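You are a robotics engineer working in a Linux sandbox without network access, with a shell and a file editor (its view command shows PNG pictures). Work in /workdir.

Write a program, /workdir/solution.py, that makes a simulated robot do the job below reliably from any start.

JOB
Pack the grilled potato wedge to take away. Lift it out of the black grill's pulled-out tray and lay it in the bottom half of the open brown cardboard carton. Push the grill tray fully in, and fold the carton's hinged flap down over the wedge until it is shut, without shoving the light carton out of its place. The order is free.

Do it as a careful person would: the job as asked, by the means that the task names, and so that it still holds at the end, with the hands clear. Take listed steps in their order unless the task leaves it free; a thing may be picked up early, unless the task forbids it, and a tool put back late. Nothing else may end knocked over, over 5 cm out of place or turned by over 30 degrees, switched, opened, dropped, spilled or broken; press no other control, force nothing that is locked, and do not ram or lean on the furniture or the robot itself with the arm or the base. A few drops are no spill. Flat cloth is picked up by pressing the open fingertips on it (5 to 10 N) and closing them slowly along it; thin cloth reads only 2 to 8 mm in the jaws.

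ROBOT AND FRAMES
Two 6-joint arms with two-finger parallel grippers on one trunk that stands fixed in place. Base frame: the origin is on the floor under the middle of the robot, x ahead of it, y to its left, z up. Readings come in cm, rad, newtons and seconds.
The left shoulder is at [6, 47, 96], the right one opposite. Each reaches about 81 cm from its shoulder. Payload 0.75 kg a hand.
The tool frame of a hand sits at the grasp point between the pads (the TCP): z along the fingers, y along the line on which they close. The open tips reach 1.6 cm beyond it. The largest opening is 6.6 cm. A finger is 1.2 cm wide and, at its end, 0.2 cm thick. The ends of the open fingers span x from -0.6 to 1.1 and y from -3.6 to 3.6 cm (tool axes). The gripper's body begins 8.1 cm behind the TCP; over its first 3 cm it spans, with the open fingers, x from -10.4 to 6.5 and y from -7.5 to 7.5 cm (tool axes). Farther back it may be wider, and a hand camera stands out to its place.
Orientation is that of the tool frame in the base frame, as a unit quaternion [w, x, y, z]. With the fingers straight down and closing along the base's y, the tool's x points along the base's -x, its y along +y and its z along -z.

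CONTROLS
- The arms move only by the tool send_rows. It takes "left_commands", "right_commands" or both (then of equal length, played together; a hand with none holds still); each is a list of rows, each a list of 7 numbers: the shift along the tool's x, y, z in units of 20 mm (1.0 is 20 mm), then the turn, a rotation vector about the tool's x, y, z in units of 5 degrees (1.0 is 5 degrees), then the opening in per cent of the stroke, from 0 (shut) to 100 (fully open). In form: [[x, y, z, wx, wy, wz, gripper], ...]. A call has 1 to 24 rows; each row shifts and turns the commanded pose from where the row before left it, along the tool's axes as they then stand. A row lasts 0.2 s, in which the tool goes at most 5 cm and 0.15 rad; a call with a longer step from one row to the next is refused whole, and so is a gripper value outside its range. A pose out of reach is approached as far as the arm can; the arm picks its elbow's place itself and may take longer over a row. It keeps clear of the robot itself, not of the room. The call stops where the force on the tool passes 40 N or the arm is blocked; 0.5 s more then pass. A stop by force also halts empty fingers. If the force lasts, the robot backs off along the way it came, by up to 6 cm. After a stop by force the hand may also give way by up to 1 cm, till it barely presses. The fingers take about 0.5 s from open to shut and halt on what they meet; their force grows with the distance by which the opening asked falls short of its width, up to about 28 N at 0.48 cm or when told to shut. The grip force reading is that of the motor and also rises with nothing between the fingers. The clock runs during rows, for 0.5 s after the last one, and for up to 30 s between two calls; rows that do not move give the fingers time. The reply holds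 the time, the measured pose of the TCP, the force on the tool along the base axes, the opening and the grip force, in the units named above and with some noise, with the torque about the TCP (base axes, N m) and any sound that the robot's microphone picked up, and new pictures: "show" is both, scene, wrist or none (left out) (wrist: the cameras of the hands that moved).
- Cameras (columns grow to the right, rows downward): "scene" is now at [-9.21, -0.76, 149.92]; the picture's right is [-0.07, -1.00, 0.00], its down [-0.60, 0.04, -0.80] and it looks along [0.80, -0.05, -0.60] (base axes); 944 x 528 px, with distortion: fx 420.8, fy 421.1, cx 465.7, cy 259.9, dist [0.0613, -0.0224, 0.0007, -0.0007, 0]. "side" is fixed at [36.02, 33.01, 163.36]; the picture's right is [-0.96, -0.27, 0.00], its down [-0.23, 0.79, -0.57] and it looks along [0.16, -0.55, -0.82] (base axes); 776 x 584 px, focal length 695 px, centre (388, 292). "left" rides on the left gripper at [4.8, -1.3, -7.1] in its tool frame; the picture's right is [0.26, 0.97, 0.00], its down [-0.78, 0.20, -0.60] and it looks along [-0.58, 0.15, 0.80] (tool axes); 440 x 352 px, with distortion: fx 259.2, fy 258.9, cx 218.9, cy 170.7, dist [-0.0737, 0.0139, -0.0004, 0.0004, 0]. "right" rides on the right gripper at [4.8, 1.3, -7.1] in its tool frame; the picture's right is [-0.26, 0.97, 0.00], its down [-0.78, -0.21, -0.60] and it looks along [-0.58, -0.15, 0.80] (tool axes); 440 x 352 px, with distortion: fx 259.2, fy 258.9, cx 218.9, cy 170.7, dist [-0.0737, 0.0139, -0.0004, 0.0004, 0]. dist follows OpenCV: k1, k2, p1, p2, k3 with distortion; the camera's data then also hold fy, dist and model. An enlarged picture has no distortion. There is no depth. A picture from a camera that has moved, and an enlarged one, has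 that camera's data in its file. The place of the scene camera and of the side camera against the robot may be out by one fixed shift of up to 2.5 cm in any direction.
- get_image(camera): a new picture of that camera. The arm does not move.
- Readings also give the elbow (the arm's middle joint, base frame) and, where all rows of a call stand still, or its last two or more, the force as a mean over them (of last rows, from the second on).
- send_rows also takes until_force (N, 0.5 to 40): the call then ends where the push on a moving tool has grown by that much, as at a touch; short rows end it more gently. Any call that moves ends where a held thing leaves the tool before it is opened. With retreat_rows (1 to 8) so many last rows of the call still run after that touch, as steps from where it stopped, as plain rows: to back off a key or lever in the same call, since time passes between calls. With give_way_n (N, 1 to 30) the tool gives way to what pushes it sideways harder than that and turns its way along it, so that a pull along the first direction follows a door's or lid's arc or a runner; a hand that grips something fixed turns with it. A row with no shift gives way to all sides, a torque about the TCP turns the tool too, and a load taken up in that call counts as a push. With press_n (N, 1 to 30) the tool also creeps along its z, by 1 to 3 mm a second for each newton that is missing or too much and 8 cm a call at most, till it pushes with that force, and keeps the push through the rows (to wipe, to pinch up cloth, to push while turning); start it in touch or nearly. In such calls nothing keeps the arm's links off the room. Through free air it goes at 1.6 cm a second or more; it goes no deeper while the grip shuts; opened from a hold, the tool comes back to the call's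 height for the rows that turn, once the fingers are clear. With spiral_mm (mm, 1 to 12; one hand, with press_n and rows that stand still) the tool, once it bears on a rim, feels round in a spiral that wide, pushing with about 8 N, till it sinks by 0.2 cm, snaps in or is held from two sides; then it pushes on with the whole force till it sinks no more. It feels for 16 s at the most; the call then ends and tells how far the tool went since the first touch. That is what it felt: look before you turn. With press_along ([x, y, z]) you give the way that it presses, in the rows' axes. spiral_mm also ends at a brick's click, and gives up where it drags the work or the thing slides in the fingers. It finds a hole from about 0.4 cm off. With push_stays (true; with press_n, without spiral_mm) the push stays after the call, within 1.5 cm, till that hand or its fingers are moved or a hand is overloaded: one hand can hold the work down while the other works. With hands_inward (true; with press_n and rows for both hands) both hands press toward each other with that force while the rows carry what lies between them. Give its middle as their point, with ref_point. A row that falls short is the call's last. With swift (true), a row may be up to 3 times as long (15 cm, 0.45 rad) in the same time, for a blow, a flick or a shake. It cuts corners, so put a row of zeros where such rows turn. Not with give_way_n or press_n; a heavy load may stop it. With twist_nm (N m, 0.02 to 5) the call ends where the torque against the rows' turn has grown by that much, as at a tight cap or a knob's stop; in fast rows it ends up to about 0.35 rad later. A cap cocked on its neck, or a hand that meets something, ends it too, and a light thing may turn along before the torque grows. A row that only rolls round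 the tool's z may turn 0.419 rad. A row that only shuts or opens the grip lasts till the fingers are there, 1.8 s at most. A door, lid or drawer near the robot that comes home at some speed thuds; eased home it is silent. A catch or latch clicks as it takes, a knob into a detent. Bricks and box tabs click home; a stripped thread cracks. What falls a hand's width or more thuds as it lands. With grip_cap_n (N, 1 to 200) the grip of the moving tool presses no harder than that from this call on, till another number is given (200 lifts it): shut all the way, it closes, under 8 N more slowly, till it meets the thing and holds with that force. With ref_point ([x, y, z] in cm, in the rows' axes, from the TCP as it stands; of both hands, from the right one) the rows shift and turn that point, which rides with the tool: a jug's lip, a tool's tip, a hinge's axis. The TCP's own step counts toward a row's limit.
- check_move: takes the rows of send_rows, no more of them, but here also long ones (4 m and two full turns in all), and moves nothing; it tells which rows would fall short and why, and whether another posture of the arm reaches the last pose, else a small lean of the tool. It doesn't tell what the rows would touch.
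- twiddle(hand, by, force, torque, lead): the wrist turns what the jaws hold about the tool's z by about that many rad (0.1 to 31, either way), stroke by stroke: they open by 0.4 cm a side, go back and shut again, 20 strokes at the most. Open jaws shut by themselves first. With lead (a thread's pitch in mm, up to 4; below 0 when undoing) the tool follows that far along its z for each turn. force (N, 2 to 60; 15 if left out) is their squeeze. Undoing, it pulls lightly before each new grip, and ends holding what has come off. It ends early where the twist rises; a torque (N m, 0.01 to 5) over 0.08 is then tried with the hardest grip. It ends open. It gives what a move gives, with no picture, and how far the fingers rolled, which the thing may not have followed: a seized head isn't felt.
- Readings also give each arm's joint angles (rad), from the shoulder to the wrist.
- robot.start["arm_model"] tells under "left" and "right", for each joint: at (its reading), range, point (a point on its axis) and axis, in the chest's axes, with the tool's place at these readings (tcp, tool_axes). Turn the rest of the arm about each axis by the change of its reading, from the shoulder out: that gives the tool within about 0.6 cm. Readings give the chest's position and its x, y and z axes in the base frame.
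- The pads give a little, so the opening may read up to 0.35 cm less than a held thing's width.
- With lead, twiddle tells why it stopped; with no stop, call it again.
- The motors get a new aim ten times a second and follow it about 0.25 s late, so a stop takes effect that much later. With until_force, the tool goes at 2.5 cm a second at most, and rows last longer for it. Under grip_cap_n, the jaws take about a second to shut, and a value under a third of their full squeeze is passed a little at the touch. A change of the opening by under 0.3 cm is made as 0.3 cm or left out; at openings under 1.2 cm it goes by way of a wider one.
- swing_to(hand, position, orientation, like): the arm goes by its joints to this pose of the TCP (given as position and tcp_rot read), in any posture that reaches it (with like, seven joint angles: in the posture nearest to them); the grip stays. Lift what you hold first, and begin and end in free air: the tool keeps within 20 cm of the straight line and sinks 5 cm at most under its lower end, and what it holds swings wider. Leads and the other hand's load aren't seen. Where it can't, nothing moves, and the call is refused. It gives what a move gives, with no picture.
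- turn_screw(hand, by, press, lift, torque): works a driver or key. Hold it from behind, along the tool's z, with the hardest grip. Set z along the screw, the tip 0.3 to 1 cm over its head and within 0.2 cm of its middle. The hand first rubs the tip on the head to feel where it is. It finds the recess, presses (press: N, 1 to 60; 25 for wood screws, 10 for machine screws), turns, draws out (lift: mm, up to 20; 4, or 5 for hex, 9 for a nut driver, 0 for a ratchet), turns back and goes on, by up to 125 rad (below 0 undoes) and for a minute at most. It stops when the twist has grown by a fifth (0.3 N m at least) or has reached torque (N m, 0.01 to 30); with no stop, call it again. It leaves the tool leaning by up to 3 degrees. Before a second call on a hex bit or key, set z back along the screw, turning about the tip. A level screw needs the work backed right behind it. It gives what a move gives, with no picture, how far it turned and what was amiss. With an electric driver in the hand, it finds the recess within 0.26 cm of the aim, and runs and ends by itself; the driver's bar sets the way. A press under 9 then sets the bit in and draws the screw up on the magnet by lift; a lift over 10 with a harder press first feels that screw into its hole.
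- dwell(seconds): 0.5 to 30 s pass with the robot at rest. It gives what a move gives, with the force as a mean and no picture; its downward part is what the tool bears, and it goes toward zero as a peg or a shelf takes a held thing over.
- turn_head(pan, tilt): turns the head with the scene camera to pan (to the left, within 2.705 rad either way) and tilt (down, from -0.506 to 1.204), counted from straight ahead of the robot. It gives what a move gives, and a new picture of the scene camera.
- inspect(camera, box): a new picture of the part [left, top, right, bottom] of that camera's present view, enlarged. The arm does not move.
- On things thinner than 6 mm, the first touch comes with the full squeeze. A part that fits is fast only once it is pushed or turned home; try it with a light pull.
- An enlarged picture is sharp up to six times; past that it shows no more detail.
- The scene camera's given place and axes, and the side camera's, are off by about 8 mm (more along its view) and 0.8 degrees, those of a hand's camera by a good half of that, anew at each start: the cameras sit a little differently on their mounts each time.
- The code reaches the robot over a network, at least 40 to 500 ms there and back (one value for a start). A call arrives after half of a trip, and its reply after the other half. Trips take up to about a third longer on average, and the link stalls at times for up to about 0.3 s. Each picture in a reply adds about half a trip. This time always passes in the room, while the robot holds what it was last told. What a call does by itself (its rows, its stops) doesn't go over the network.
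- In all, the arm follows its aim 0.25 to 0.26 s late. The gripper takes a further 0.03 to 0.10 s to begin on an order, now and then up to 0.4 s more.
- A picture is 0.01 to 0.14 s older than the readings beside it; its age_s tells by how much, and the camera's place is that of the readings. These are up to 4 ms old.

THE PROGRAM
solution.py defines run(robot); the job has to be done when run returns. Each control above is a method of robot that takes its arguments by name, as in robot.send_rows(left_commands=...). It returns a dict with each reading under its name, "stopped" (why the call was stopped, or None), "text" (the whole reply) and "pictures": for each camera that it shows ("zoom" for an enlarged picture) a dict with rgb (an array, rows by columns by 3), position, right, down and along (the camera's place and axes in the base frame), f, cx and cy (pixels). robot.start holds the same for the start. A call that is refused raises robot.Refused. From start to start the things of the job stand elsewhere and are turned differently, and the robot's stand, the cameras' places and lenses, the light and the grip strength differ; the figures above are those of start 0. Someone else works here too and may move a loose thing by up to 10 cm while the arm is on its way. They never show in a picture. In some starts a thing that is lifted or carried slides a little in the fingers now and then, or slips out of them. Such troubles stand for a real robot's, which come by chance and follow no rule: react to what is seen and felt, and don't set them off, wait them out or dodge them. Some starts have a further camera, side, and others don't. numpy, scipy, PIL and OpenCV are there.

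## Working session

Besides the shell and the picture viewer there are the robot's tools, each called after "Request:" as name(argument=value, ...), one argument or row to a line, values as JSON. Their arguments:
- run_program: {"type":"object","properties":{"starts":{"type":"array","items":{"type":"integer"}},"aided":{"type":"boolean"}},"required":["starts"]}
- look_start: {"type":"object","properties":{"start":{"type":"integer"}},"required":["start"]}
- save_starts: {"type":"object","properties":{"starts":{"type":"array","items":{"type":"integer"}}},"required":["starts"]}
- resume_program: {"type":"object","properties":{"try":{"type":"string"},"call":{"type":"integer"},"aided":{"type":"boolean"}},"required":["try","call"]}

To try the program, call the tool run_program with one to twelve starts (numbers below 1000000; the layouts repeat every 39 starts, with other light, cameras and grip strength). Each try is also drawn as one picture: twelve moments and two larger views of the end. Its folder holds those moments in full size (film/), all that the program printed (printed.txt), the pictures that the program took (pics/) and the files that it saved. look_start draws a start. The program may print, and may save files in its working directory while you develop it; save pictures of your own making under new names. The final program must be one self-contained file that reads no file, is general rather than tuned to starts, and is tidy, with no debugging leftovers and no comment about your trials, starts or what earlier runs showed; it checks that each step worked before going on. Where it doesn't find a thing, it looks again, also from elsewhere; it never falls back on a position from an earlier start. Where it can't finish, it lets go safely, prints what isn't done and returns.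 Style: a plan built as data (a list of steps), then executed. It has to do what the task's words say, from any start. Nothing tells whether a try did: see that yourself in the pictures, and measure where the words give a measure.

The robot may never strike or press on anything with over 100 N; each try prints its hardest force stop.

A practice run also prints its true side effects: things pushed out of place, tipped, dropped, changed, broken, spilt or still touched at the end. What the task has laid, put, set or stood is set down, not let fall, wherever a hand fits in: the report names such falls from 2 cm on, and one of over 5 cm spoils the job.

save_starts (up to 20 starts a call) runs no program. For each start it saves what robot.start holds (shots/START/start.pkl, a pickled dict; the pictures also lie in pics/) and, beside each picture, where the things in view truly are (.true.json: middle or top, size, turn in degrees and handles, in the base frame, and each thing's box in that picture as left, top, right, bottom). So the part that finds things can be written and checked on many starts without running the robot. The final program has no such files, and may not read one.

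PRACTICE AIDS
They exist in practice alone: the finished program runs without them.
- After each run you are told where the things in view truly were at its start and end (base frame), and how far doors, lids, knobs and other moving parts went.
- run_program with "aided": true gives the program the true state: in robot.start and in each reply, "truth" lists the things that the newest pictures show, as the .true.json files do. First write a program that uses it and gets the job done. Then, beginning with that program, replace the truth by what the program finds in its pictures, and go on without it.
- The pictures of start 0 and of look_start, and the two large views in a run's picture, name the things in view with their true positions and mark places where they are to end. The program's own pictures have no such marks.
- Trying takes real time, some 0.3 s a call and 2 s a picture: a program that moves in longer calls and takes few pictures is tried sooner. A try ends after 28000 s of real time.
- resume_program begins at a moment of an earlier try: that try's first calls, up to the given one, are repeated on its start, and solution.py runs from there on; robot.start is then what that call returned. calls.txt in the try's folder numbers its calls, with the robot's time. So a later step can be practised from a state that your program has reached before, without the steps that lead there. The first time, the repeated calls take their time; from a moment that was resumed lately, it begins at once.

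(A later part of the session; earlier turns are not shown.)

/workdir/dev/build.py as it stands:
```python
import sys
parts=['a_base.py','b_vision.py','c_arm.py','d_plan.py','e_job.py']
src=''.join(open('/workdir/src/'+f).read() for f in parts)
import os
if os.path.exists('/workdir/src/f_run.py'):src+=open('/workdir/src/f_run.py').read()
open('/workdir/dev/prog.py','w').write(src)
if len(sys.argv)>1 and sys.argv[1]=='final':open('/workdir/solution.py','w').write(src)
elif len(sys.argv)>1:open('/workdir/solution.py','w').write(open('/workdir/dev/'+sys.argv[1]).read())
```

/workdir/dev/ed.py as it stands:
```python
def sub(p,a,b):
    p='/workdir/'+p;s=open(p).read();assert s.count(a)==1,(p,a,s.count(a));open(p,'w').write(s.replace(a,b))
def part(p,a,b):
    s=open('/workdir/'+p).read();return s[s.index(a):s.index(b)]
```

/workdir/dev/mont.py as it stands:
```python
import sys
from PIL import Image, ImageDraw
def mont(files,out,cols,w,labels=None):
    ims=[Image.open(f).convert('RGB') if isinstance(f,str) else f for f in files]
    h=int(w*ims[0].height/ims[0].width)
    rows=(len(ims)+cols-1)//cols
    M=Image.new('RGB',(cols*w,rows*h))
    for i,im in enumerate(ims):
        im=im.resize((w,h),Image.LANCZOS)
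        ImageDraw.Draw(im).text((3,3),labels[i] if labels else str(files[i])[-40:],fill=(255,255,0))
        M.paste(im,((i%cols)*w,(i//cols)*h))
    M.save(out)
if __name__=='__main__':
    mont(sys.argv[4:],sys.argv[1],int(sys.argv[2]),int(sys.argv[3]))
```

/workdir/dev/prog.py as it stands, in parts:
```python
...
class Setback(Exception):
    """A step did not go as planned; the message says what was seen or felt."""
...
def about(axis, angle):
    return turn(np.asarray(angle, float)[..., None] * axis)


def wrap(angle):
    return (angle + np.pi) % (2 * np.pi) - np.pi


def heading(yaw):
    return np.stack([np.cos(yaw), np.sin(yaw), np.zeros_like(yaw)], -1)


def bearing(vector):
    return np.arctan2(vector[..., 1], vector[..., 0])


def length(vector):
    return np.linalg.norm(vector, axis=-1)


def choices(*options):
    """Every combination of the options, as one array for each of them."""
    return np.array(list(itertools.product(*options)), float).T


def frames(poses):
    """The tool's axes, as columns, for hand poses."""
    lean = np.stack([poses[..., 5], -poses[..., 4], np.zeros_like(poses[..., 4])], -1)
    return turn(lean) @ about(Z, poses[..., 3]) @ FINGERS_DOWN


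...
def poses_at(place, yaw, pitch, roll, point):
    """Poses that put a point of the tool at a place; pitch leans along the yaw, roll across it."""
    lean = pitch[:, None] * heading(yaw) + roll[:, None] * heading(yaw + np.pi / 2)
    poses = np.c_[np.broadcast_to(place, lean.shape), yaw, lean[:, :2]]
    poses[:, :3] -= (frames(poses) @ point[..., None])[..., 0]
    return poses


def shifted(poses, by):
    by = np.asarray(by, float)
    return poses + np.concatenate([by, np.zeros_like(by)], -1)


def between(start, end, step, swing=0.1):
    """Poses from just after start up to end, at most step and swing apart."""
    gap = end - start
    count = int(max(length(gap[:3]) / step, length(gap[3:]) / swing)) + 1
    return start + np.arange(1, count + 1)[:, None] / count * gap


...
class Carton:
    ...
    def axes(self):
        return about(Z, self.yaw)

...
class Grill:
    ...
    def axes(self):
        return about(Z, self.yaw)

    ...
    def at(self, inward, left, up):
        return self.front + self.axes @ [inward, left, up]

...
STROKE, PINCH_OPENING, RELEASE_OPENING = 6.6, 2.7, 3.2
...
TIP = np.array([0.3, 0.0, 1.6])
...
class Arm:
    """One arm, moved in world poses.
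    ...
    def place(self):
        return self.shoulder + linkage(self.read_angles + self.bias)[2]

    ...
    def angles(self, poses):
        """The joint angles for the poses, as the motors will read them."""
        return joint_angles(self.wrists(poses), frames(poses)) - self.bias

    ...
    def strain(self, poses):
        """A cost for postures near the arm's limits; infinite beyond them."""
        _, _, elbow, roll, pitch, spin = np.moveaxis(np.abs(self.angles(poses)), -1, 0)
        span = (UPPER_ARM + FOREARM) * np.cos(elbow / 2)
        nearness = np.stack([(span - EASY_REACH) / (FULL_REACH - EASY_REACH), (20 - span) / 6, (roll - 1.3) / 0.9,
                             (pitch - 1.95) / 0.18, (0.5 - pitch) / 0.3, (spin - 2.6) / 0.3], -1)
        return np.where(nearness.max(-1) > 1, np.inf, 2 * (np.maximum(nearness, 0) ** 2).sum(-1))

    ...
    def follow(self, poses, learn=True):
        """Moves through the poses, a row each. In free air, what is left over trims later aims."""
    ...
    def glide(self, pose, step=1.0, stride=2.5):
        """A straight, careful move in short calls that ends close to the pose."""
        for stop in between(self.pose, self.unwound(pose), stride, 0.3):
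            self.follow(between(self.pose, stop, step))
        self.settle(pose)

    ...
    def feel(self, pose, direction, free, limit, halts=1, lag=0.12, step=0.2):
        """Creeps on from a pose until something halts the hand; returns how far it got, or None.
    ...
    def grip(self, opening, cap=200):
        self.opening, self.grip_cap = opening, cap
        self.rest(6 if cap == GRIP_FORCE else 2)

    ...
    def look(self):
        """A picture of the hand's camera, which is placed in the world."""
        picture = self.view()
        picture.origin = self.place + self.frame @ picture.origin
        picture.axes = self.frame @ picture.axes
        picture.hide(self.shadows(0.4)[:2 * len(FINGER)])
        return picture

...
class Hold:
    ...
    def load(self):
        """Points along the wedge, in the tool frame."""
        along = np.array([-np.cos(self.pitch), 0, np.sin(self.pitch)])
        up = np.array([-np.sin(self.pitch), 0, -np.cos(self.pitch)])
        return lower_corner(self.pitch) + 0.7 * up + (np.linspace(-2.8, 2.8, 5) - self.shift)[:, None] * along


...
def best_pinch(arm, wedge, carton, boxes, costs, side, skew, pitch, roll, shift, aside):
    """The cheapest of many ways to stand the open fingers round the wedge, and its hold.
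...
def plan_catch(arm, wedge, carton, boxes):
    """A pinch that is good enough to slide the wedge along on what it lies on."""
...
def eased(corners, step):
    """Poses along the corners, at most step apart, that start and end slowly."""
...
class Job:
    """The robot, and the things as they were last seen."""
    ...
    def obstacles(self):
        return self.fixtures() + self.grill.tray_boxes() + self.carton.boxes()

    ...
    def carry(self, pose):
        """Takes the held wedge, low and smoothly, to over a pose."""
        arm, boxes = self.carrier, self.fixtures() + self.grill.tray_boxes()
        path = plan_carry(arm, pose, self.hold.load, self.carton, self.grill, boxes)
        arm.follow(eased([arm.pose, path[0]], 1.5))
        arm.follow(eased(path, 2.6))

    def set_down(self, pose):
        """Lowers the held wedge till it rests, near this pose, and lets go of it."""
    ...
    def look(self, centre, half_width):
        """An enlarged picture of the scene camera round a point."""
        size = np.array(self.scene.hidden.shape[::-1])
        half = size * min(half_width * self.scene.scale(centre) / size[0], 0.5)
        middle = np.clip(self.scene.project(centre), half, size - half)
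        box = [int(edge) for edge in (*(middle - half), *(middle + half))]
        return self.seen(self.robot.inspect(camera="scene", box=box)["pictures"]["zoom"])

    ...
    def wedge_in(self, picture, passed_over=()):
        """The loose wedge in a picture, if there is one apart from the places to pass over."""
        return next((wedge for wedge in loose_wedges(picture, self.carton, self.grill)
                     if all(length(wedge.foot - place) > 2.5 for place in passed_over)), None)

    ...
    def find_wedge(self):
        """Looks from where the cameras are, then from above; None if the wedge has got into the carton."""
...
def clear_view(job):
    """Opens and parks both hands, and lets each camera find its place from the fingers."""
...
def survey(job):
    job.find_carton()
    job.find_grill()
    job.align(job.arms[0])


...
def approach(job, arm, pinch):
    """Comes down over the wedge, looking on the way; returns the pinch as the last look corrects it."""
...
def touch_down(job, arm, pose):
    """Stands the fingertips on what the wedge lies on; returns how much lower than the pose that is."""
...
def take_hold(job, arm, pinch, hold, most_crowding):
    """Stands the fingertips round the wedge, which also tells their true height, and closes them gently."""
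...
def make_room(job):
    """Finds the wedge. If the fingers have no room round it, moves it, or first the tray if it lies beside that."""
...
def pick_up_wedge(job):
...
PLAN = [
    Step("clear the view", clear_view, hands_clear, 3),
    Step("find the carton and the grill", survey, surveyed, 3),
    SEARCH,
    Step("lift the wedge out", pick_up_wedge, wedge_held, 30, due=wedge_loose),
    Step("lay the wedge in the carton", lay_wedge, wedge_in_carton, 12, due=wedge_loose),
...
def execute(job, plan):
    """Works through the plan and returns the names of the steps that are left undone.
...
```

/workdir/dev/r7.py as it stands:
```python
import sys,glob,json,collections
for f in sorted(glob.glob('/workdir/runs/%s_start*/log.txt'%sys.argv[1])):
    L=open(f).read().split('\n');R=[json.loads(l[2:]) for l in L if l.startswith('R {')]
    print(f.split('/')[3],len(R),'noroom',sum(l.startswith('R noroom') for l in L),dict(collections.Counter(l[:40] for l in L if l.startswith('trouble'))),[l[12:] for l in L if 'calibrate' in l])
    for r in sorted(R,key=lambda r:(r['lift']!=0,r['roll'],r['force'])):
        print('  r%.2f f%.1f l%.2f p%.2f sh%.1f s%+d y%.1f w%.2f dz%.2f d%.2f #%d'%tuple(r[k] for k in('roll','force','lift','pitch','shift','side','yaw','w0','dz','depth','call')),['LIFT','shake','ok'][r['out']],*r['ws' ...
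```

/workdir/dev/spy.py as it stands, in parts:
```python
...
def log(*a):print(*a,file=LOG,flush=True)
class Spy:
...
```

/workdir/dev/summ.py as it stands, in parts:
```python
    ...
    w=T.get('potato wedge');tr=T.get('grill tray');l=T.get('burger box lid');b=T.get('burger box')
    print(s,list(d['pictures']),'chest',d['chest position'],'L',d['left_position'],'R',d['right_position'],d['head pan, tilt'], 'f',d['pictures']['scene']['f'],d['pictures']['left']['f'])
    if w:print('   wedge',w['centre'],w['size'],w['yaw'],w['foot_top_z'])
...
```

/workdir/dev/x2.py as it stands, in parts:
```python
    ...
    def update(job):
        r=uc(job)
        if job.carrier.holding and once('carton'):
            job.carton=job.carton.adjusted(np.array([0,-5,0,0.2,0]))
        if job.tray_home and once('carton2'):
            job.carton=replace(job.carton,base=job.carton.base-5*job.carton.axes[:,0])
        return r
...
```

View /workdir/dev/m1.png

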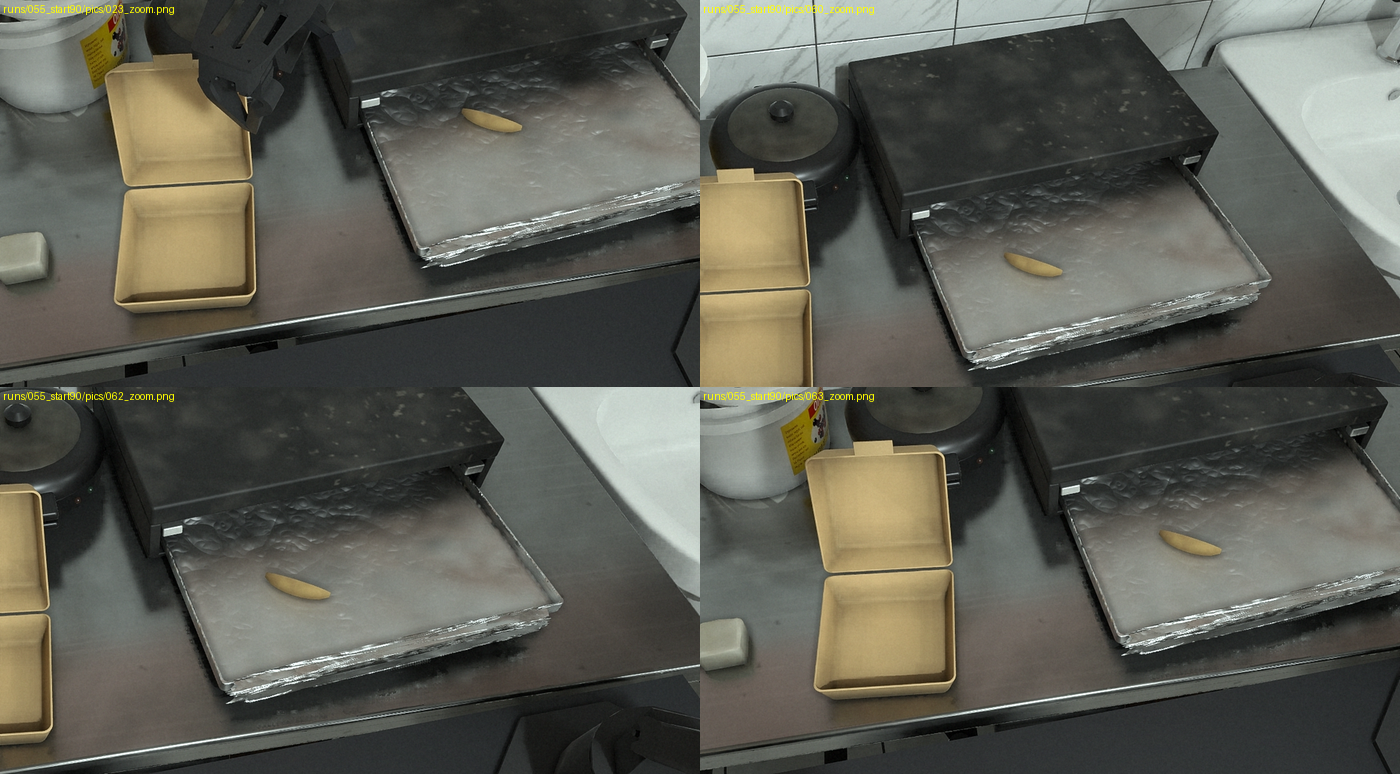

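```bash
cd /workdir; cat > dev/x8.py <<'E'
import sys,random,json,os;sys.path.insert(0,'/workdir/dev')
from spy import *
from prog import *
def run(robot):
    job=prog.Job(Spy(robot));arm,L=job.arms;prog.GRIP_FORCE=6.0
    prog.clear_view(job);prog.survey(job);prog.make_room(job);prog.pick_up_wedge(job)
    log('hold',job.hold,arm.pose,job.wedge)
    arm.follow(eased([arm.pose,shifted(arm.pose,12*Z)],2))
    view=np.r_[28,-6,110,-1.35,0.95*heading(np.array(-1.35))[:2]]
    log('strain',L.strain(view[None]));L.follow(eased([L.pose,view],2.5))
    pic=L.look();P=pic.origin+19*pic.axes[:,2];log('P',P,pic.axes[:,2])
    yaw=bearing(pic.axes[:,2]);k=round((arm.pose[3]-yaw)/np.pi);y0=yaw+k*np.pi
    for dy,dz in((0,0),(0,1.5),(-0.15,0),(0.15,0),(-np.sign(y0)*np.pi/2,0),(-np.sign(y0)*np.pi/2,4)):
        pose=poses_at(P+dz*Z,np.array([y0+dy]),np.array([0]),np.array([job.hold.roll]),TIP)[0]
        log('pose',pose,arm.strain(pose[None]))
        try:arm.follow(eased([arm.pose,pose],2))
        except Setback as e:log('x',e);break
        job.robot.inspect(camera='left',box=[150,115,290,227])
    L.follow(eased([L.pose,L.rest_pose],2.5))
    job.carry(job.taken_at);job.set_down(job.taken_at)
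E
python3 dev/build.py x8.py; python3 - <<'E'
import sys;sys.path.insert(0,'/workdir/dev')
import pickle,glob
from prog import *
class R:start=pickle.load(open('/workdir/shots/0/start.pkl','rb'))
L=Arm(R,'left')
for p in([28,-6,110],[28,0,110],[30,3,110],[32,6,110]):
  for y in(-1.35,-1.0):
    v=np.r_[p,y,0.95*heading(np.array(y))[:2]];print(p,y,L.strain(v[None]),L.angles(v[None]).round(2))
E
```

```text
[28, -6, 110] -1.35 [0.] [[-1.11  0.39  1.27 -0.36  0.57  0.45]]
[28, -6, 110] -1.0 [0.] [[-1.25  0.39  1.27  0.37  0.58 -0.46]]
[28, 0, 110] -1.35 [0.] [[-1.04  0.21  1.5  -0.5   0.56  0.62]]
[28, 0, 110] -1.0 [0.] [[-1.19  0.2   1.51  0.33  0.51 -0.4 ]]
[30, 3, 110] -1.35 [0.] [[-0.94  0.17  1.55 -0.61  0.6   0.77]]
[30, 3, 110] -1.0 [0.01530541] [[-1.11  0.14  1.59  0.19  0.47 -0.23]]
[32, 6, 110] -1.35 [0.] [[-0.84  0.13  1.59 -0.71  0.65  0.91]]
[32, 6, 110] -1.0 [0.03981795] [[-1.01  0.09  1.65  0.02  0.46 -0.02]]
```

Request:
run_program(
  starts=[90],
  aided=true,
)

```text
start 90: the program crashed; ended at 62 s after 43 calls; force stops 0; side effects: none; picture: runs/056_start90/film.png
truly, at the start (base frame, cm): potato wedge middle [40.0, -30.6, 82.7], turned 57.0 degrees; burger box top [30.4, 3.8, 80.2], turned -97.0 degrees; grill tray middle [35.2, -35.2, 82.2], slid to 17.0 (shut 0.0, open 19.0); burger box lid middle [41.6, 2.4, 89.0], turned to 110.2 degrees (shut 0.0, open 165.0); mince toast middle [38.0, 77.0, 97.8], turned -20.0 degrees; glass plate middle [38.0, 77.0, 96.7], turned -90.0 degrees; baking tray middle [48.5, 77.5, 96.2], turned 0.0 degrees; white cheese piece middle [33.0, 20.0, 81.5], turned -90.0 degrees; tongs middle [57.2, 77.9, 97.5], turned -20.0 degrees; olive tongs middle [61.6, 20.4, 90.7], turned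 -85.0 degrees; food box middle [57.8, 78.5, 98.9], turned 0.0 degrees; olive tongs arm middle [59.7, 18.5, 88.8], turned to -0.0 degrees (shut 0.0, open 7.0); tongs arm middle [59.2, 79.5, 97.4], turned to -0.0 degrees (shut 0.0, open 15.0); pail lid middle [60.8, 13.4, 95.9], turned -90.0 degrees; party grill middle [56.5, -34.0, 84.6], turned -86.0 degrees; olives pail middle [61.0, 16.8, 87.5], turned -28.0 degrees
truly, at the end (base frame, cm): potato wedge middle [39.6, -30.5, 82.7], turned 49.0 degrees; burger box top [30.4, 3.8, 80.2], turned -97.0 degrees; grill tray middle [35.3, -35.2, 82.2], slid to 16.99 (shut 0.0, open 19.0); burger box lid middle [41.6, 2.4, 89.0], turned to 110.2 degrees (shut 0.0, open 165.0); party grill middle [56.5, -34.0, 84.6], turned -86.0 degrees; waffle iron lid middle [58.2, -3.5, 86.5], turned to -0.0 degrees (shut 0.0, open 84.0); waffle iron middle [57.8, -3.5, 83.0], turned -90.0 degrees; burger box middle [30.4, 3.8, 81.8], turned -97.0 degrees; mince toast middle [38.0, 77.0, 97.8], turned -20.0 degrees; glass plate middle [38.0, 77.0, 96.7], turned -90.0 degrees; baking tray middle [48.5, 77.5, 96.2], turned 0.0 degrees; white cheese piece middle [33.0, 20.0, 81.5], turned -90.0 degrees; olive tongs middle [61.6, 20.4, 90.7], turned -85.0 degrees; waffle iron plug middle [28.8, -1.5, 55.1], turned 115.0 degrees; tongs middle [57.2, 77.9, 97.5], turned -20.0 degrees; olive tongs arm middle [59.7, 18.5, 88.8], turned to -0.0 degrees (shut 0.0, open 7.0)
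truly, parts that move: grill tray slides from 0 (shut) to 190 (open) mm: 170 at the start, 169.9 to 170 on the way, 169.9 at the end; burger box lid turns from 0 (shut) to 165 (open) degrees: 110.2 at the start, 110.2 to 110.2 on the way, 110.2 at the end; olive tongs arm turns from 0 (shut) to 7 (open) degrees: -0 at the start, -0 to -0 on the way, -0 at the end; tongs arm turns from 0 (shut) to 15 (open) degrees: -0 at the start, -0 to -0 on the way, -0 at the end; grill switch turns from -26 (shut) to 26 (open) degrees: -26 at the start, -26 to -26 on the way, -26 at the end; waffle iron lid turns from 0 (shut) to 84 (open) degrees: -0 at the start, -0 to -0 on the way, -0 at the end
Traceback (most recent call last):
  File "solution.py", line 6, in run
    prog.clear_view(job);prog.survey(job);prog.make_room(job);prog.pick_up_wedge(job)
                                                              ~~~~~~~~~~~~~~~~~~^^^^^
  File "/workdir/dev/prog.py", line 1606, in pick_up_wedge
    arm.follow(shifted(arm.pose, rise))
    ~~~~~~~~~~^^^^^^^^^^^^^^^^^^^^^^^^^
  File "/workdir/dev/prog.py", line 861, in follow
    self.send(rows[first:first + 24])
    ~~~~~~~~~^^^^^^^^^^^^^^^^^^^^^^^^
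  File "/workdir/dev/prog.py", line 826, in send
    raise Setback(f"the {self.side} arm was stopped: {reply['stopped'] or 'out of reach'}")
prog.Setback: the right arm was stopped: stopped in row 8 (right hand): the held thing left the tool; the commanded pose is now the measured one
```

```bash
cd /workdir; python3 dev/mont.py dev/m1.png 3 460 $(ls runs/056_start90/pics/*zoom.png | tail -6); grep "^pose\|^hold\|^x\|^P" runs/056_start90/log.txt
```

```text
(no output)
```

View /workdir/dev/m1.png

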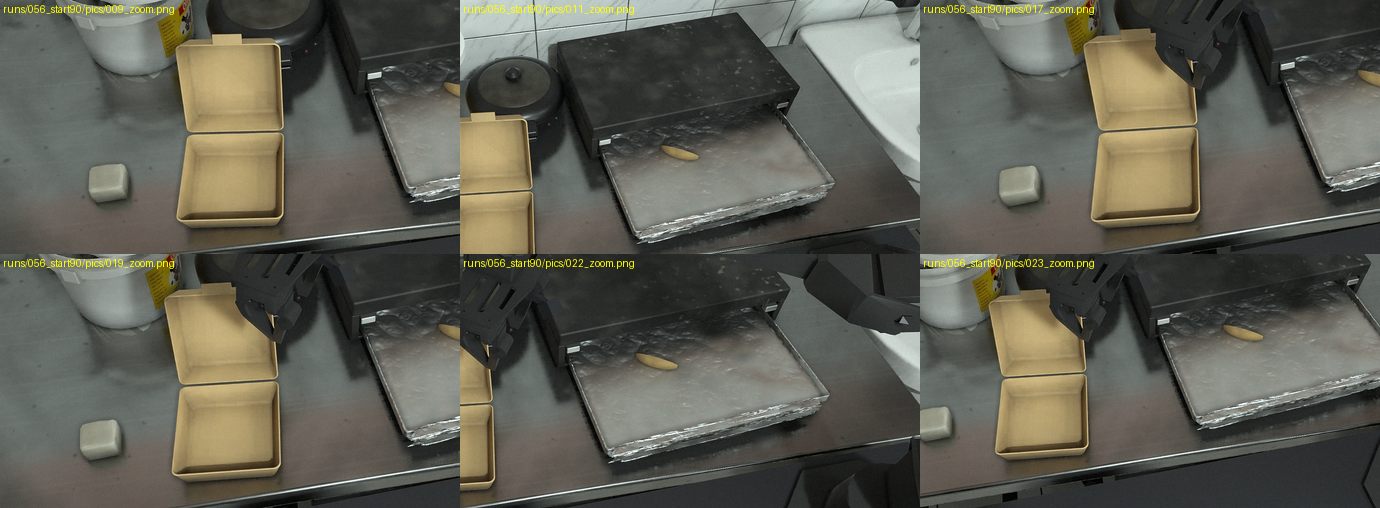

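```bash
cd /workdir; python3 - <<'E'
import sys;sys.path.insert(0,'dev')
from ed import *
sub('dev/x8.py',"prog.clear_view(job);prog.survey(job);prog.make_room(job);prog.pick_up_wedge(job)","prog.execute(job,prog.PLAN[:4])")
E
python3 dev/build.py x8.py
```

```text
(no output)
```

Request:
run_program(
  starts=[90],
  aided=true,
)

```text
start 90: the program ran to its end; ended at 148 s after 104 calls; force stops 0; side effects: none; picture: runs/057_start90/film.png
truly, at the start (base frame, cm): potato wedge middle [40.0, -30.6, 82.7], turned 57.0 degrees; burger box top [30.4, 3.8, 80.2], turned -97.0 degrees; grill tray middle [35.2, -35.2, 82.2], slid to 17.0 (shut 0.0, open 19.0); burger box lid middle [41.6, 2.4, 89.0], turned to 110.2 degrees (shut 0.0, open 165.0); mince toast middle [38.0, 77.0, 97.8], turned -20.0 degrees; glass plate middle [38.0, 77.0, 96.7], turned -90.0 degrees; baking tray middle [48.5, 77.5, 96.2], turned 0.0 degrees; white cheese piece middle [33.0, 20.0, 81.5], turned -90.0 degrees; tongs middle [57.2, 77.9, 97.5], turned -20.0 degrees; olive tongs middle [61.6, 20.4, 90.7], turned -85.0 degrees; food box middle [57.8, 78.5, 98.9], turned 0.0 degrees; olive tongs arm middle [59.7, 18.5, 88.8], turned to -0.0 degrees (shut 0.0, open 7.0); tongs arm middle [59.2, 79.5, 97.4], turned to -0.0 degrees (shut 0.0, open 15.0); pail lid middle [60.8, 13.4, 95.9], turned -90.0 degrees; party grill middle [56.5, -34.0, 84.6], turned -86.0 degrees; olives pail middle [61.0, 16.8, 87.5], turned -28.0 degrees
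truly, at the end (base frame, cm): potato wedge middle [39.8, -30.0, 82.7], turned 49.0 degrees; burger box top [30.4, 3.8, 80.2], turned -97.0 degrees; grill tray middle [35.4, -35.2, 82.2], slid to 16.87 (shut 0.0, open 19.0); burger box lid middle [41.6, 2.4, 89.0], turned to 110.2 degrees (shut 0.0, open 165.0); party grill middle [56.5, -34.0, 84.6], turned -86.0 degrees; waffle iron lid middle [58.2, -3.5, 86.5], turned to -0.0 degrees (shut 0.0, open 84.0); waffle iron middle [57.8, -3.5, 83.0], turned -90.0 degrees; burger box middle [30.4, 3.8, 81.8], turned -97.0 degrees; mince toast middle [38.0, 77.0, 97.8], turned -20.0 degrees; glass plate middle [38.0, 77.0, 96.7], turned -90.0 degrees; baking tray middle [48.5, 77.5, 96.2], turned 0.0 degrees; white cheese piece middle [33.0, 20.0, 81.5], turned -90.0 degrees; waffle iron plug middle [28.8, -1.5, 55.1], turned 115.0 degrees; olive tongs middle [61.6, 20.4, 90.7], turned -85.0 degrees; tongs middle [57.2, 77.9, 97.5], turned -20.0 degrees; olive tongs arm middle [59.7, 18.5, 88.8], turned to -0.0 degrees (shut 0.0, open 7.0)
truly, parts that move: grill tray slides from 0 (shut) to 190 (open) mm: 170 at the start, 167.9 to 170.1 on the way, 168.7 at the end; burger box lid turns from 0 (shut) to 165 (open) degrees: 110.2 at the start, 110.2 to 110.2 on the way, 110.2 at the end; olive tongs arm turns from 0 (shut) to 7 (open) degrees: -0 at the start, -0 to -0 on the way, -0 at the end; tongs arm turns from 0 (shut) to 15 (open) degrees: -0 at the start, -0 to -0 on the way, -0 at the end; grill switch turns from -26 (shut) to 26 (open) degrees: -26 at the start, -26 to -26 on the way, -26 at the end; waffle iron lid turns from 0 (shut) to 84 (open) degrees: -0 at the start, -0 to -0 on the way, -0 at the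 end
lift the wedge out: the right arm was stopped: stopped in row 8 (right hand): the held thing left the tool; the commanded pose is now the measured one
```

```bash
cd /workdir; python3 dev/mont.py dev/m1.png 3 460 $(ls runs/057_start90/pics/*zoom.png | tail -6); grep "^pose\|^hold\|^x\|^P" runs/057_start90/log.txt
```

```text
hold Hold(pitch=np.float64(0.0), roll=np.float64(-0.26), shift=np.float64(-0.7)) [ 38.86 -30.27  85.     0.9    0.21  -0.15] Wedge(foot=array([ 39.37, -30.47,  81.11]), yaw=np.float64(0.8938922823048312), seen=np.float64(6.528032045057294), close=False)
P [ 32.19 -17.01 109.53] [ 0.36 -0.93 -0.  ]
pose [ 31.7  -16.88 111.08   1.94   0.24   0.09] [0.]
pose [ 31.7  -16.88 112.58   1.94   0.24   0.09] [0.]
pose [ 31.72 -16.8  111.08   1.79   0.25   0.06] [0.]
pose [ 31.68 -16.95 111.08   2.09   0.23   0.13] [0.]
pose [ 32.32 -16.52 111.08   0.37   0.09  -0.24] [0.]
pose [ 32.32 -16.52 115.08   0.37   0.09  -0.24] [inf]
```

View /workdir/dev/m1.png

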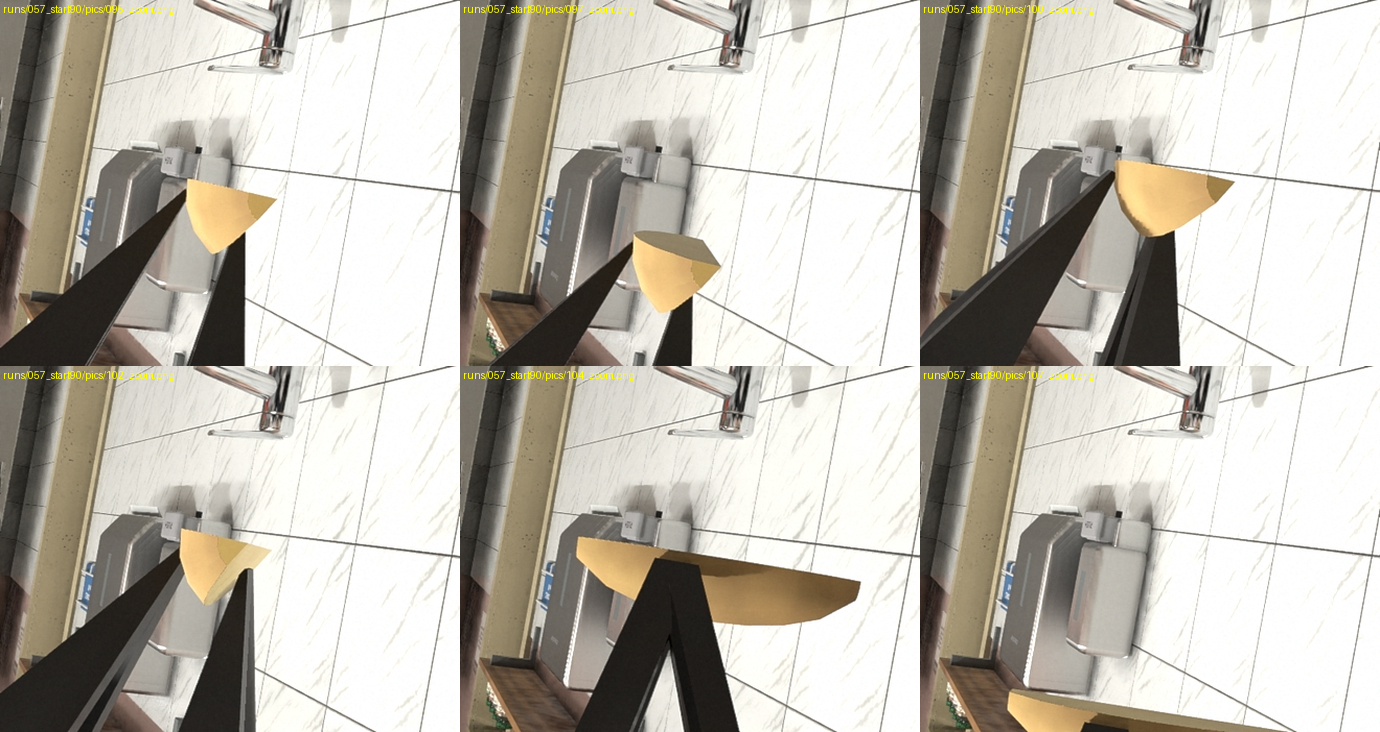

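```bash
cd /workdir; cat > dev/x7.py <<'E'
import sys,random,json,os;sys.path.insert(0,'/workdir/dev')
from spy import *
from prog import *
def run(robot):
    job=prog.Job(Spy(robot));arm=job.arms[0]
    cfg=json.load(open('/workdir/dev/cfg7.json'));rng=random.Random(int(robot.start['right_position'][0]*100)+cfg.get('seed',0))
    trials=[t for t in cfg['trials']]*cfg.get('rep',1);rng.shuffle(trials);done=0;bad=0
    prog.execute(job,prog.PLAN[:2])
    def centre():
        c=[job.grill.at(-job.grill.out/2-2,l,0) for l in(-4,0,4,8)]
        return min(c,key=lambda p:abs(length((p-arm.shoulder)[:2])-40))
    for n in range(len(trials)*2):
        if done==len(trials) or bad>5:break
        T=dict(roll=0.21,force=4,lift=0,pitch=0,side=0,shift=0,aside=0,open=0);T.update(trials[done])
        try:
            job.grill=replace(job.grill,out=TRUTH['grill tray']['now'])
            job.wedge=job.wedge_in(arm.look()) or job.find_wedge();boxes=job.obstacles()
            far=length((job.wedge.foot-centre())[:2])>3.0
            sides=[T['side']] if T['side'] else [rng.choice((1,-1))]
            for sd in(sides[0],-sides[0]):
                ways=choices([sd],[0],[T['pitch']],[T['roll']],[T['shift']],[T['aside']*sd])
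                g,h=best_pinch(arm,job.wedge,job.carton,boxes,np.zeros(1),*ways)
                if g.cost<6:break
            else:far=True
            if far:
                c,h=plan_catch(arm,job.wedge,job.carton,boxes);prog.GRIP_FORCE=4.0;take_hold(job,arm,c,h,1.3)
                d=centre()-job.wedge.foot;d[2]=0.1;e=shifted(arm.pose,d)
                arm.follow(between(arm.pose,e,0.6),learn=False)
                e[3]-=np.clip(wrap(2*(e[3]-job.grill.yaw-np.pi/2))/2,-0.5,0.5);lean=about(Z,e[3]-arm.pose[3])[:2,:2]@e[4:];e[4:]=lean
                e[:3]+=arm.tip-e[:3]-frames(e)@TIP
                arm.follow(between(arm.pose,e,0.6),learn=False)
                arm.grip(PINCH_OPENING);arm.glide(shifted(arm.pose,9*Z));continue
            job.wedge=replace(job.wedge,close=True)
            pose=approach(job,arm,g).pose;depth=touch_down(job,arm,pose)
            if T['open']:
                prog.GRIP_FORCE=2.5;arm.grip(0,2.5);arm.grip(arm.width+T['open']);arm.feel(arm.pose,-Z,-0.8,1,step=0.1,lag=0.08)
            if T['lift']:arm.follow(shifted(arm.pose,T['lift']*Z)[None],learn=False)
            z0=arm.place[2];prog.GRIP_FORCE=T['force'];arm.grip(0,T['force']);w0=arm.width;z1=arm.place[2]
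            if not arm.holding:raise Setback('empty')
            arm.offset=arm.offset+np.clip(depth,-0.8,0.4)*Z;at=arm.pose
            res=dict(T,side=sd,yaw=round(float(at[3]),2),w0=w0,dz=round(z1-z0,2),depth=round(depth,2),out=0,ws=[],call=CALLS[0]);done+=1
            try:
                arm.follow(shifted(arm.pose,np.array([0.1,0.2,0.35,0.55,0.8,1.1,1.4,1.7,1.95,2.1])[:,None]*g.back/g.back[2]))
                res['out']=1;res['ws'].append(arm.width);P=arm.pose
                for k in range(1):
                    arm.follow(eased(shifted(P,np.array([0*X,6*Y,6*Y-2*X+1.5*Z,-5*Y,0*X])),2.6));res['ws'].append(arm.width)
                res['out']=2
                arm.feel(shifted(at,1.0*Z),-Z,0.3,3)
            except Setback as e:pass
            log('R',json.dumps(res))
        except Setback as e:log('trouble',e);bad+=1
        for k in range(2):
            try:arm.grip(RELEASE_OPENING);arm.glide(shifted(arm.pose,(job.table+14-arm.pose[2])*Z));break
            except Setback:pass
    print('done',done)
E
python3 - <<'E'
import json
T=[dict(roll=r,force=f,lift=l) for r in(0.16,0.21,0.26,0.32) for f,l in((6.5,0),(6.5,-0.3),(10,-0.15))]
T+=[dict(roll=r,force=6.5,open=0.3) for r in(0.2,0.28,0.36)]+[dict(roll=0.21,force=6.5,pitch=0.3)]
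json.dump(dict(trials=T),open('/workdir/dev/cfg7.json','w'));print(len(T))
E
sed -i "s/sh%.1f s%+d/o%.1f s%+d/; s/'pitch','shift','side'/'pitch','open','side'/; s/key=lambda r:(r\['lift'\]!=0,r\['roll'\],r\['force'\])/key=lambda r:(r['open'],r['pitch'],r['force'],r['lift'],r['roll'])/" dev/r7.py; python3 dev/build.py x7.py
```

```text
16
```

Request:
run_program(
  starts=[100,15,195],
  aided=true,
)

```text
start 100: the program ran to its end; ended at 1427 s after 1015 calls; force stops 0; side effects: none; picture: runs/058_start100/film.png
truly, at the start (base frame, cm): potato wedge middle [37.0, -37.1, 82.7], turned -107.0 degrees; burger box top [29.3, -6.3, 80.2], turned -99.0 degrees; grill tray middle [35.2, -35.2, 82.2], slid to 17.0 (shut 0.0, open 19.0); burger box lid middle [40.4, -8.1, 89.0], turned to 110.2 degrees (shut 0.0, open 165.0); mince toast middle [38.0, 77.0, 97.8], turned -20.0 degrees; glass plate middle [38.0, 77.0, 96.7], turned -90.0 degrees; baking tray middle [48.5, 77.5, 96.2], turned 0.0 degrees; party grill middle [56.5, -34.0, 84.6], turned -86.0 degrees; tongs middle [57.1, 77.9, 97.5], turned -20.0 degrees; food box middle [57.8, 78.5, 98.9], turned 0.0 degrees; olive tongs middle [61.6, 20.4, 90.7], turned -85.0 degrees; tongs arm middle [59.1, 79.6, 97.4], turned to -0.0 degrees (shut 0.0, open 15.0); white cheese piece middle [33.0, 20.0, 81.5], turned -90.0 degrees; olive tongs arm middle [59.7, 18.5, 88.8], turned to -0.0 degrees (shut 0.0, open 7.0); pail lid middle [60.8, 13.4, 95.9], turned -90.0 degrees; olives pail middle [61.0, 16.8, 87.5], turned -28.0 degrees
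truly, at the end (base frame, cm): potato wedge middle [35.3, -26.8, 82.7], turned -87.0 degrees; burger box top [29.3, -6.3, 80.2], turned -99.0 degrees; grill tray middle [40.5, -34.9, 82.2], slid to 11.74 (shut 0.0, open 19.0); burger box lid middle [40.4, -8.1, 89.0], turned to 110.2 degrees (shut 0.0, open 165.0); party grill middle [56.5, -34.0, 84.6], turned -86.0 degrees; burger box middle [29.3, -6.3, 81.8], turned -99.0 degrees; waffle iron lid middle [58.2, -3.5, 86.5], turned to -0.0 degrees (shut 0.0, open 84.0); waffle iron middle [57.8, -3.5, 83.0], turned -90.0 degrees; baking tray middle [48.5, 77.5, 96.2], turned 0.0 degrees; white cheese piece middle [33.0, 20.0, 81.5], turned -90.0 degrees; olive tongs middle [61.6, 20.4, 90.7], turned -85.0 degrees; tongs middle [57.1, 77.9, 97.5], turned -20.0 degrees; olive tongs arm middle [59.7, 18.5, 88.8], turned to -0.0 degrees (shut 0.0, open 7.0); pail lid middle [60.8, 13.4, 95.9], turned -90.0 degrees; food box middle [57.8, 78.5, 98.9], turned 0.0 degrees
truly, parts that move: grill tray slides from 0 (shut) to 190 (open) mm: 170 at the start, 117.4 to 170 on the way, 117.4 at the end; burger box lid turns from 0 (shut) to 165 (open) degrees: 110.2 at the start, 110.2 to 110.2 on the way, 110.2 at the end; tongs arm turns from 0 (shut) to 15 (open) degrees: -0 at the start, -0 to -0 on the way, -0 at the end; olive tongs arm turns from 0 (shut) to 7 (open) degrees: -0 at the start, -0 to -0 on the way, -0 at the end; waffle iron lid turns from 0 (shut) to 84 (open) degrees: -0 at the start, -0 to -0 on the way, -0 at the end
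done 0

start 15: the program ran to its end; ended at 1186 s after 1038 calls; force stops 0; side effects: none; picture: runs/058_start15/film.png
truly, at the start (base frame, cm): potato wedge middle [54.8, -31.2, 82.7], turned -165.0 degrees; burger box top [43.5, 4.6, 80.2], turned -81.0 degrees; grill tray middle [50.2, -35.2, 82.2], slid to 17.0 (shut 0.0, open 19.0); burger box lid middle [54.6, 6.4, 89.0], turned to 110.2 degrees (shut 0.0, open 165.0); burger box middle [43.5, 4.6, 81.8], turned -81.0 degrees; white cheese piece middle [48.0, 20.0, 81.5], turned -90.0 degrees; party grill middle [71.5, -34.0, 84.6], turned -86.0 degrees
truly, at the end (base frame, cm): potato wedge middle [49.8, -39.1, 82.7], turned -85.0 degrees; burger box top [43.5, 4.6, 80.2], turned -81.0 degrees; grill tray middle [51.4, -35.2, 82.2], slid to 15.82 (shut 0.0, open 19.0); burger box lid middle [54.6, 6.4, 89.0], turned to 110.2 degrees (shut 0.0, open 165.0); party grill middle [71.5, -34.0, 84.6], turned -86.0 degrees; grill cord middle [65.2, -38.6, 58.5]; mince toast middle [53.0, 77.0, 97.8], turned -20.0 degrees; glass plate middle [53.0, 77.0, 96.7], turned -90.0 degrees; grill plug middle [41.6, -15.5, 59.3], turned -158.0 degrees; waffle iron lid middle [73.2, -3.5, 86.5], turned to -0.0 degrees (shut 0.0, open 84.0); white cheese piece middle [48.0, 20.0, 81.5], turned -90.0 degrees; waffle iron middle [72.8, -3.5, 83.0], turned -90.0 degrees
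truly, parts that move: grill tray slides from 0 (shut) to 190 (open) mm: 170 at the start, 158.2 to 170 on the way, 158.2 at the end; burger box lid turns from 0 (shut) to 165 (open) degrees: 110.2 at the start, 110.2 to 110.2 on the way, 110.2 at the end; waffle iron lid turns from 0 (shut) to 84 (open) degrees: -0 at the start, -0 to -0 on the way, -0 at the end; olive tongs arm turns from 0 (shut) to 7 (open) degrees: -0 at the start, -0 to -0 on the way, -0 at the end
done 2

start 195: the program ran to its end; ended at 894 s after 807 calls; force stops 0; side effects: none; picture: runs/058_start195/film.png
truly, at the start (base frame, cm): potato wedge middle [56.2, -23.2, 82.7], turned 135.0 degrees; burger box top [49.1, 3.9, 80.2], turned -72.0 degrees; grill tray middle [50.2, -35.2, 82.2], slid to 17.0 (shut 0.0, open 19.0); burger box lid middle [59.8, 7.5, 89.0], turned to 110.2 degrees (shut 0.0, open 165.0); burger box middle [49.1, 3.9, 81.8], turned -72.0 degrees; white cheese piece middle [48.0, 20.0, 81.5], turned -90.0 degrees
truly, at the end (base frame, cm): potato wedge middle [48.5, -39.1, 82.7], turned 89.0 degrees; burger box top [49.1, 3.9, 80.2], turned -72.0 degrees; grill tray middle [51.1, -35.2, 82.2], slid to 16.14 (shut 0.0, open 19.0); burger box lid middle [59.8, 7.5, 89.0], turned to 110.2 degrees (shut 0.0, open 165.0); party grill middle [71.5, -34.0, 84.6], turned -86.0 degrees; grill cord middle [65.2, -38.6, 58.5]; mince toast middle [53.0, 77.0, 97.8], turned -20.0 degrees; glass plate middle [53.0, 77.0, 96.7], turned -90.0 degrees; pizza pan middle [21.0, 79.5, 96.3], turned -50.0 degrees; grill plug middle [41.6, -15.5, 59.3], turned -158.0 degrees; white cheese piece middle [48.0, 20.0, 81.5], turned -90.0 degrees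; waffle iron lid middle [73.2, -3.5, 86.5], turned to -0.0 degrees (shut 0.0, open 84.0); burger box middle [49.1, 3.9, 81.8], turned -72.0 degrees
truly, parts that move: grill tray slides from 0 (shut) to 190 (open) mm: 170 at the start, 155.9 to 170 on the way, 161.4 at the end; burger box lid turns from 0 (shut) to 165 (open) degrees: 110.2 at the start, 110.2 to 110.2 on the way, 110.2 at the end; waffle iron lid turns from 0 (shut) to 84 (open) degrees: -0 at the start, -0 to -0 on the way, -0 at the end; olive tongs arm turns from 0 (shut) to 7 (open) degrees: -0 at the start, -0 to -0 on the way, -0 at the end
done 16
```

```bash
cd /workdir; python3 dev/r7.py 058
```

```text
058_start100 0 noroom 0 {'trouble the right arm was stopped: stopp': 3} ['right [ 0.46 -0.56  0.62 -1.83 -1.5   0.55] [ 0.13 -0.68 -0.36]']
058_start15 2 noroom 0 {'trouble the right arm was stopped: stopp': 3} ['right [-0.45  0.82 -0.65  1.68  1.54 -3.2 ] [ 1.59 -0.14 -0.41]']
  r0.21 f6.5 l-0.30 p0.00 o0.0 s-1 y0.8 w1.42 dz-0.14 d0.05 #79 ok 1.39 1.39
  r0.32 f6.5 l-0.30 p0.00 o0.0 s-1 y0.7 w1.36 dz-0.21 d0.05 #124 shake 1.28
058_start195 16 noroom 0 {} ['right [ 2.   -1.35  1.46 -4.12 -3.07 -3.28] [-2.27 -0.6  -0.22]']
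  r0.16 f6.5 l-0.30 p0.00 o0.0 s+1 y2.0 w1.46 dz-0.14 d-0.06 #344 ok 1.46 1.46
  r0.21 f6.5 l-0.30 p0.00 o0.0 s+1 y1.6 w1.43 dz-0.13 d-0.05 #741 ok 1.43 1.43
  r0.26 f6.5 l-0.30 p0.00 o0.0 s-1 y-1.1 w1.43 dz-0.17 d0.04 #257 ok 1.33 1.33
  r0.32 f6.5 l-0.30 p0.00 o0.0 s+1 y1.9 w1.38 dz-0.21 d0.05 #481 ok 1.3 1.27
  r0.16 f6.5 l0.00 p0.00 o0.0 s+1 y1.9 w1.40 dz-0.00 d0.04 #387 ok 1.38 1.38
  r0.21 f6.5 l0.00 p0.00 o0.0 s+1 y1.6 w1.38 dz-0.01 d0.02 #786 ok 1.38 1.38
  r0.26 f6.5 l0.00 p0.00 o0.0 s+1 y2.2 w1.30 dz-0.00 d0.09 #161 ok 1.25 1.25
  r0.32 f6.5 l0.00 p0.00 o0.0 s-1 y-1.3 w1.22 dz0.02 d-0.00 #619 ok 1.17 1.17
  r0.16 f10.0 l-0.15 p0.00 o0.0 s-1 y-1.2 w1.46 dz-0.08 d-0.03 #433 ok 1.46 1.46
  r0.21 f10.0 l-0.15 p0.00 o0.0 s-1 y-1.3 w1.43 dz-0.15 d-0.04 #524 ok 1.4 1.38
  r0.26 f10.0 l-0.15 p0.00 o0.0 s+1 y2.0 w1.38 dz-0.18 d-0.01 #301 ok 1.35 1.35
  r0.32 f10.0 l-0.15 p0.00 o0.0 s+1 y1.6 w1.33 dz-0.13 d0.10 #695 ok 1.25 1.25
  r0.21 f6.5 l0.00 p0.30 o0.0 s-1 y-1.1 w1.35 dz-0.03 d-0.08 #113 ok 1.35 1.35
  r0.20 f6.5 l0.00 p0.00 o0.3 s+1 y2.1 w1.43 dz-0.02 d-0.05 #210 ok 1.4 1.4
  r0.28 f6.5 l0.00 p0.00 o0.3 s+1 y1.9 w1.35 dz0.05 d-0.00 #575 ok 1.3 1.3
  r0.36 f6.5 l0.00 p0.00 o0.3 s+1 y2.1 w1.17 dz0.06 d0.42 #81 LIFT
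```

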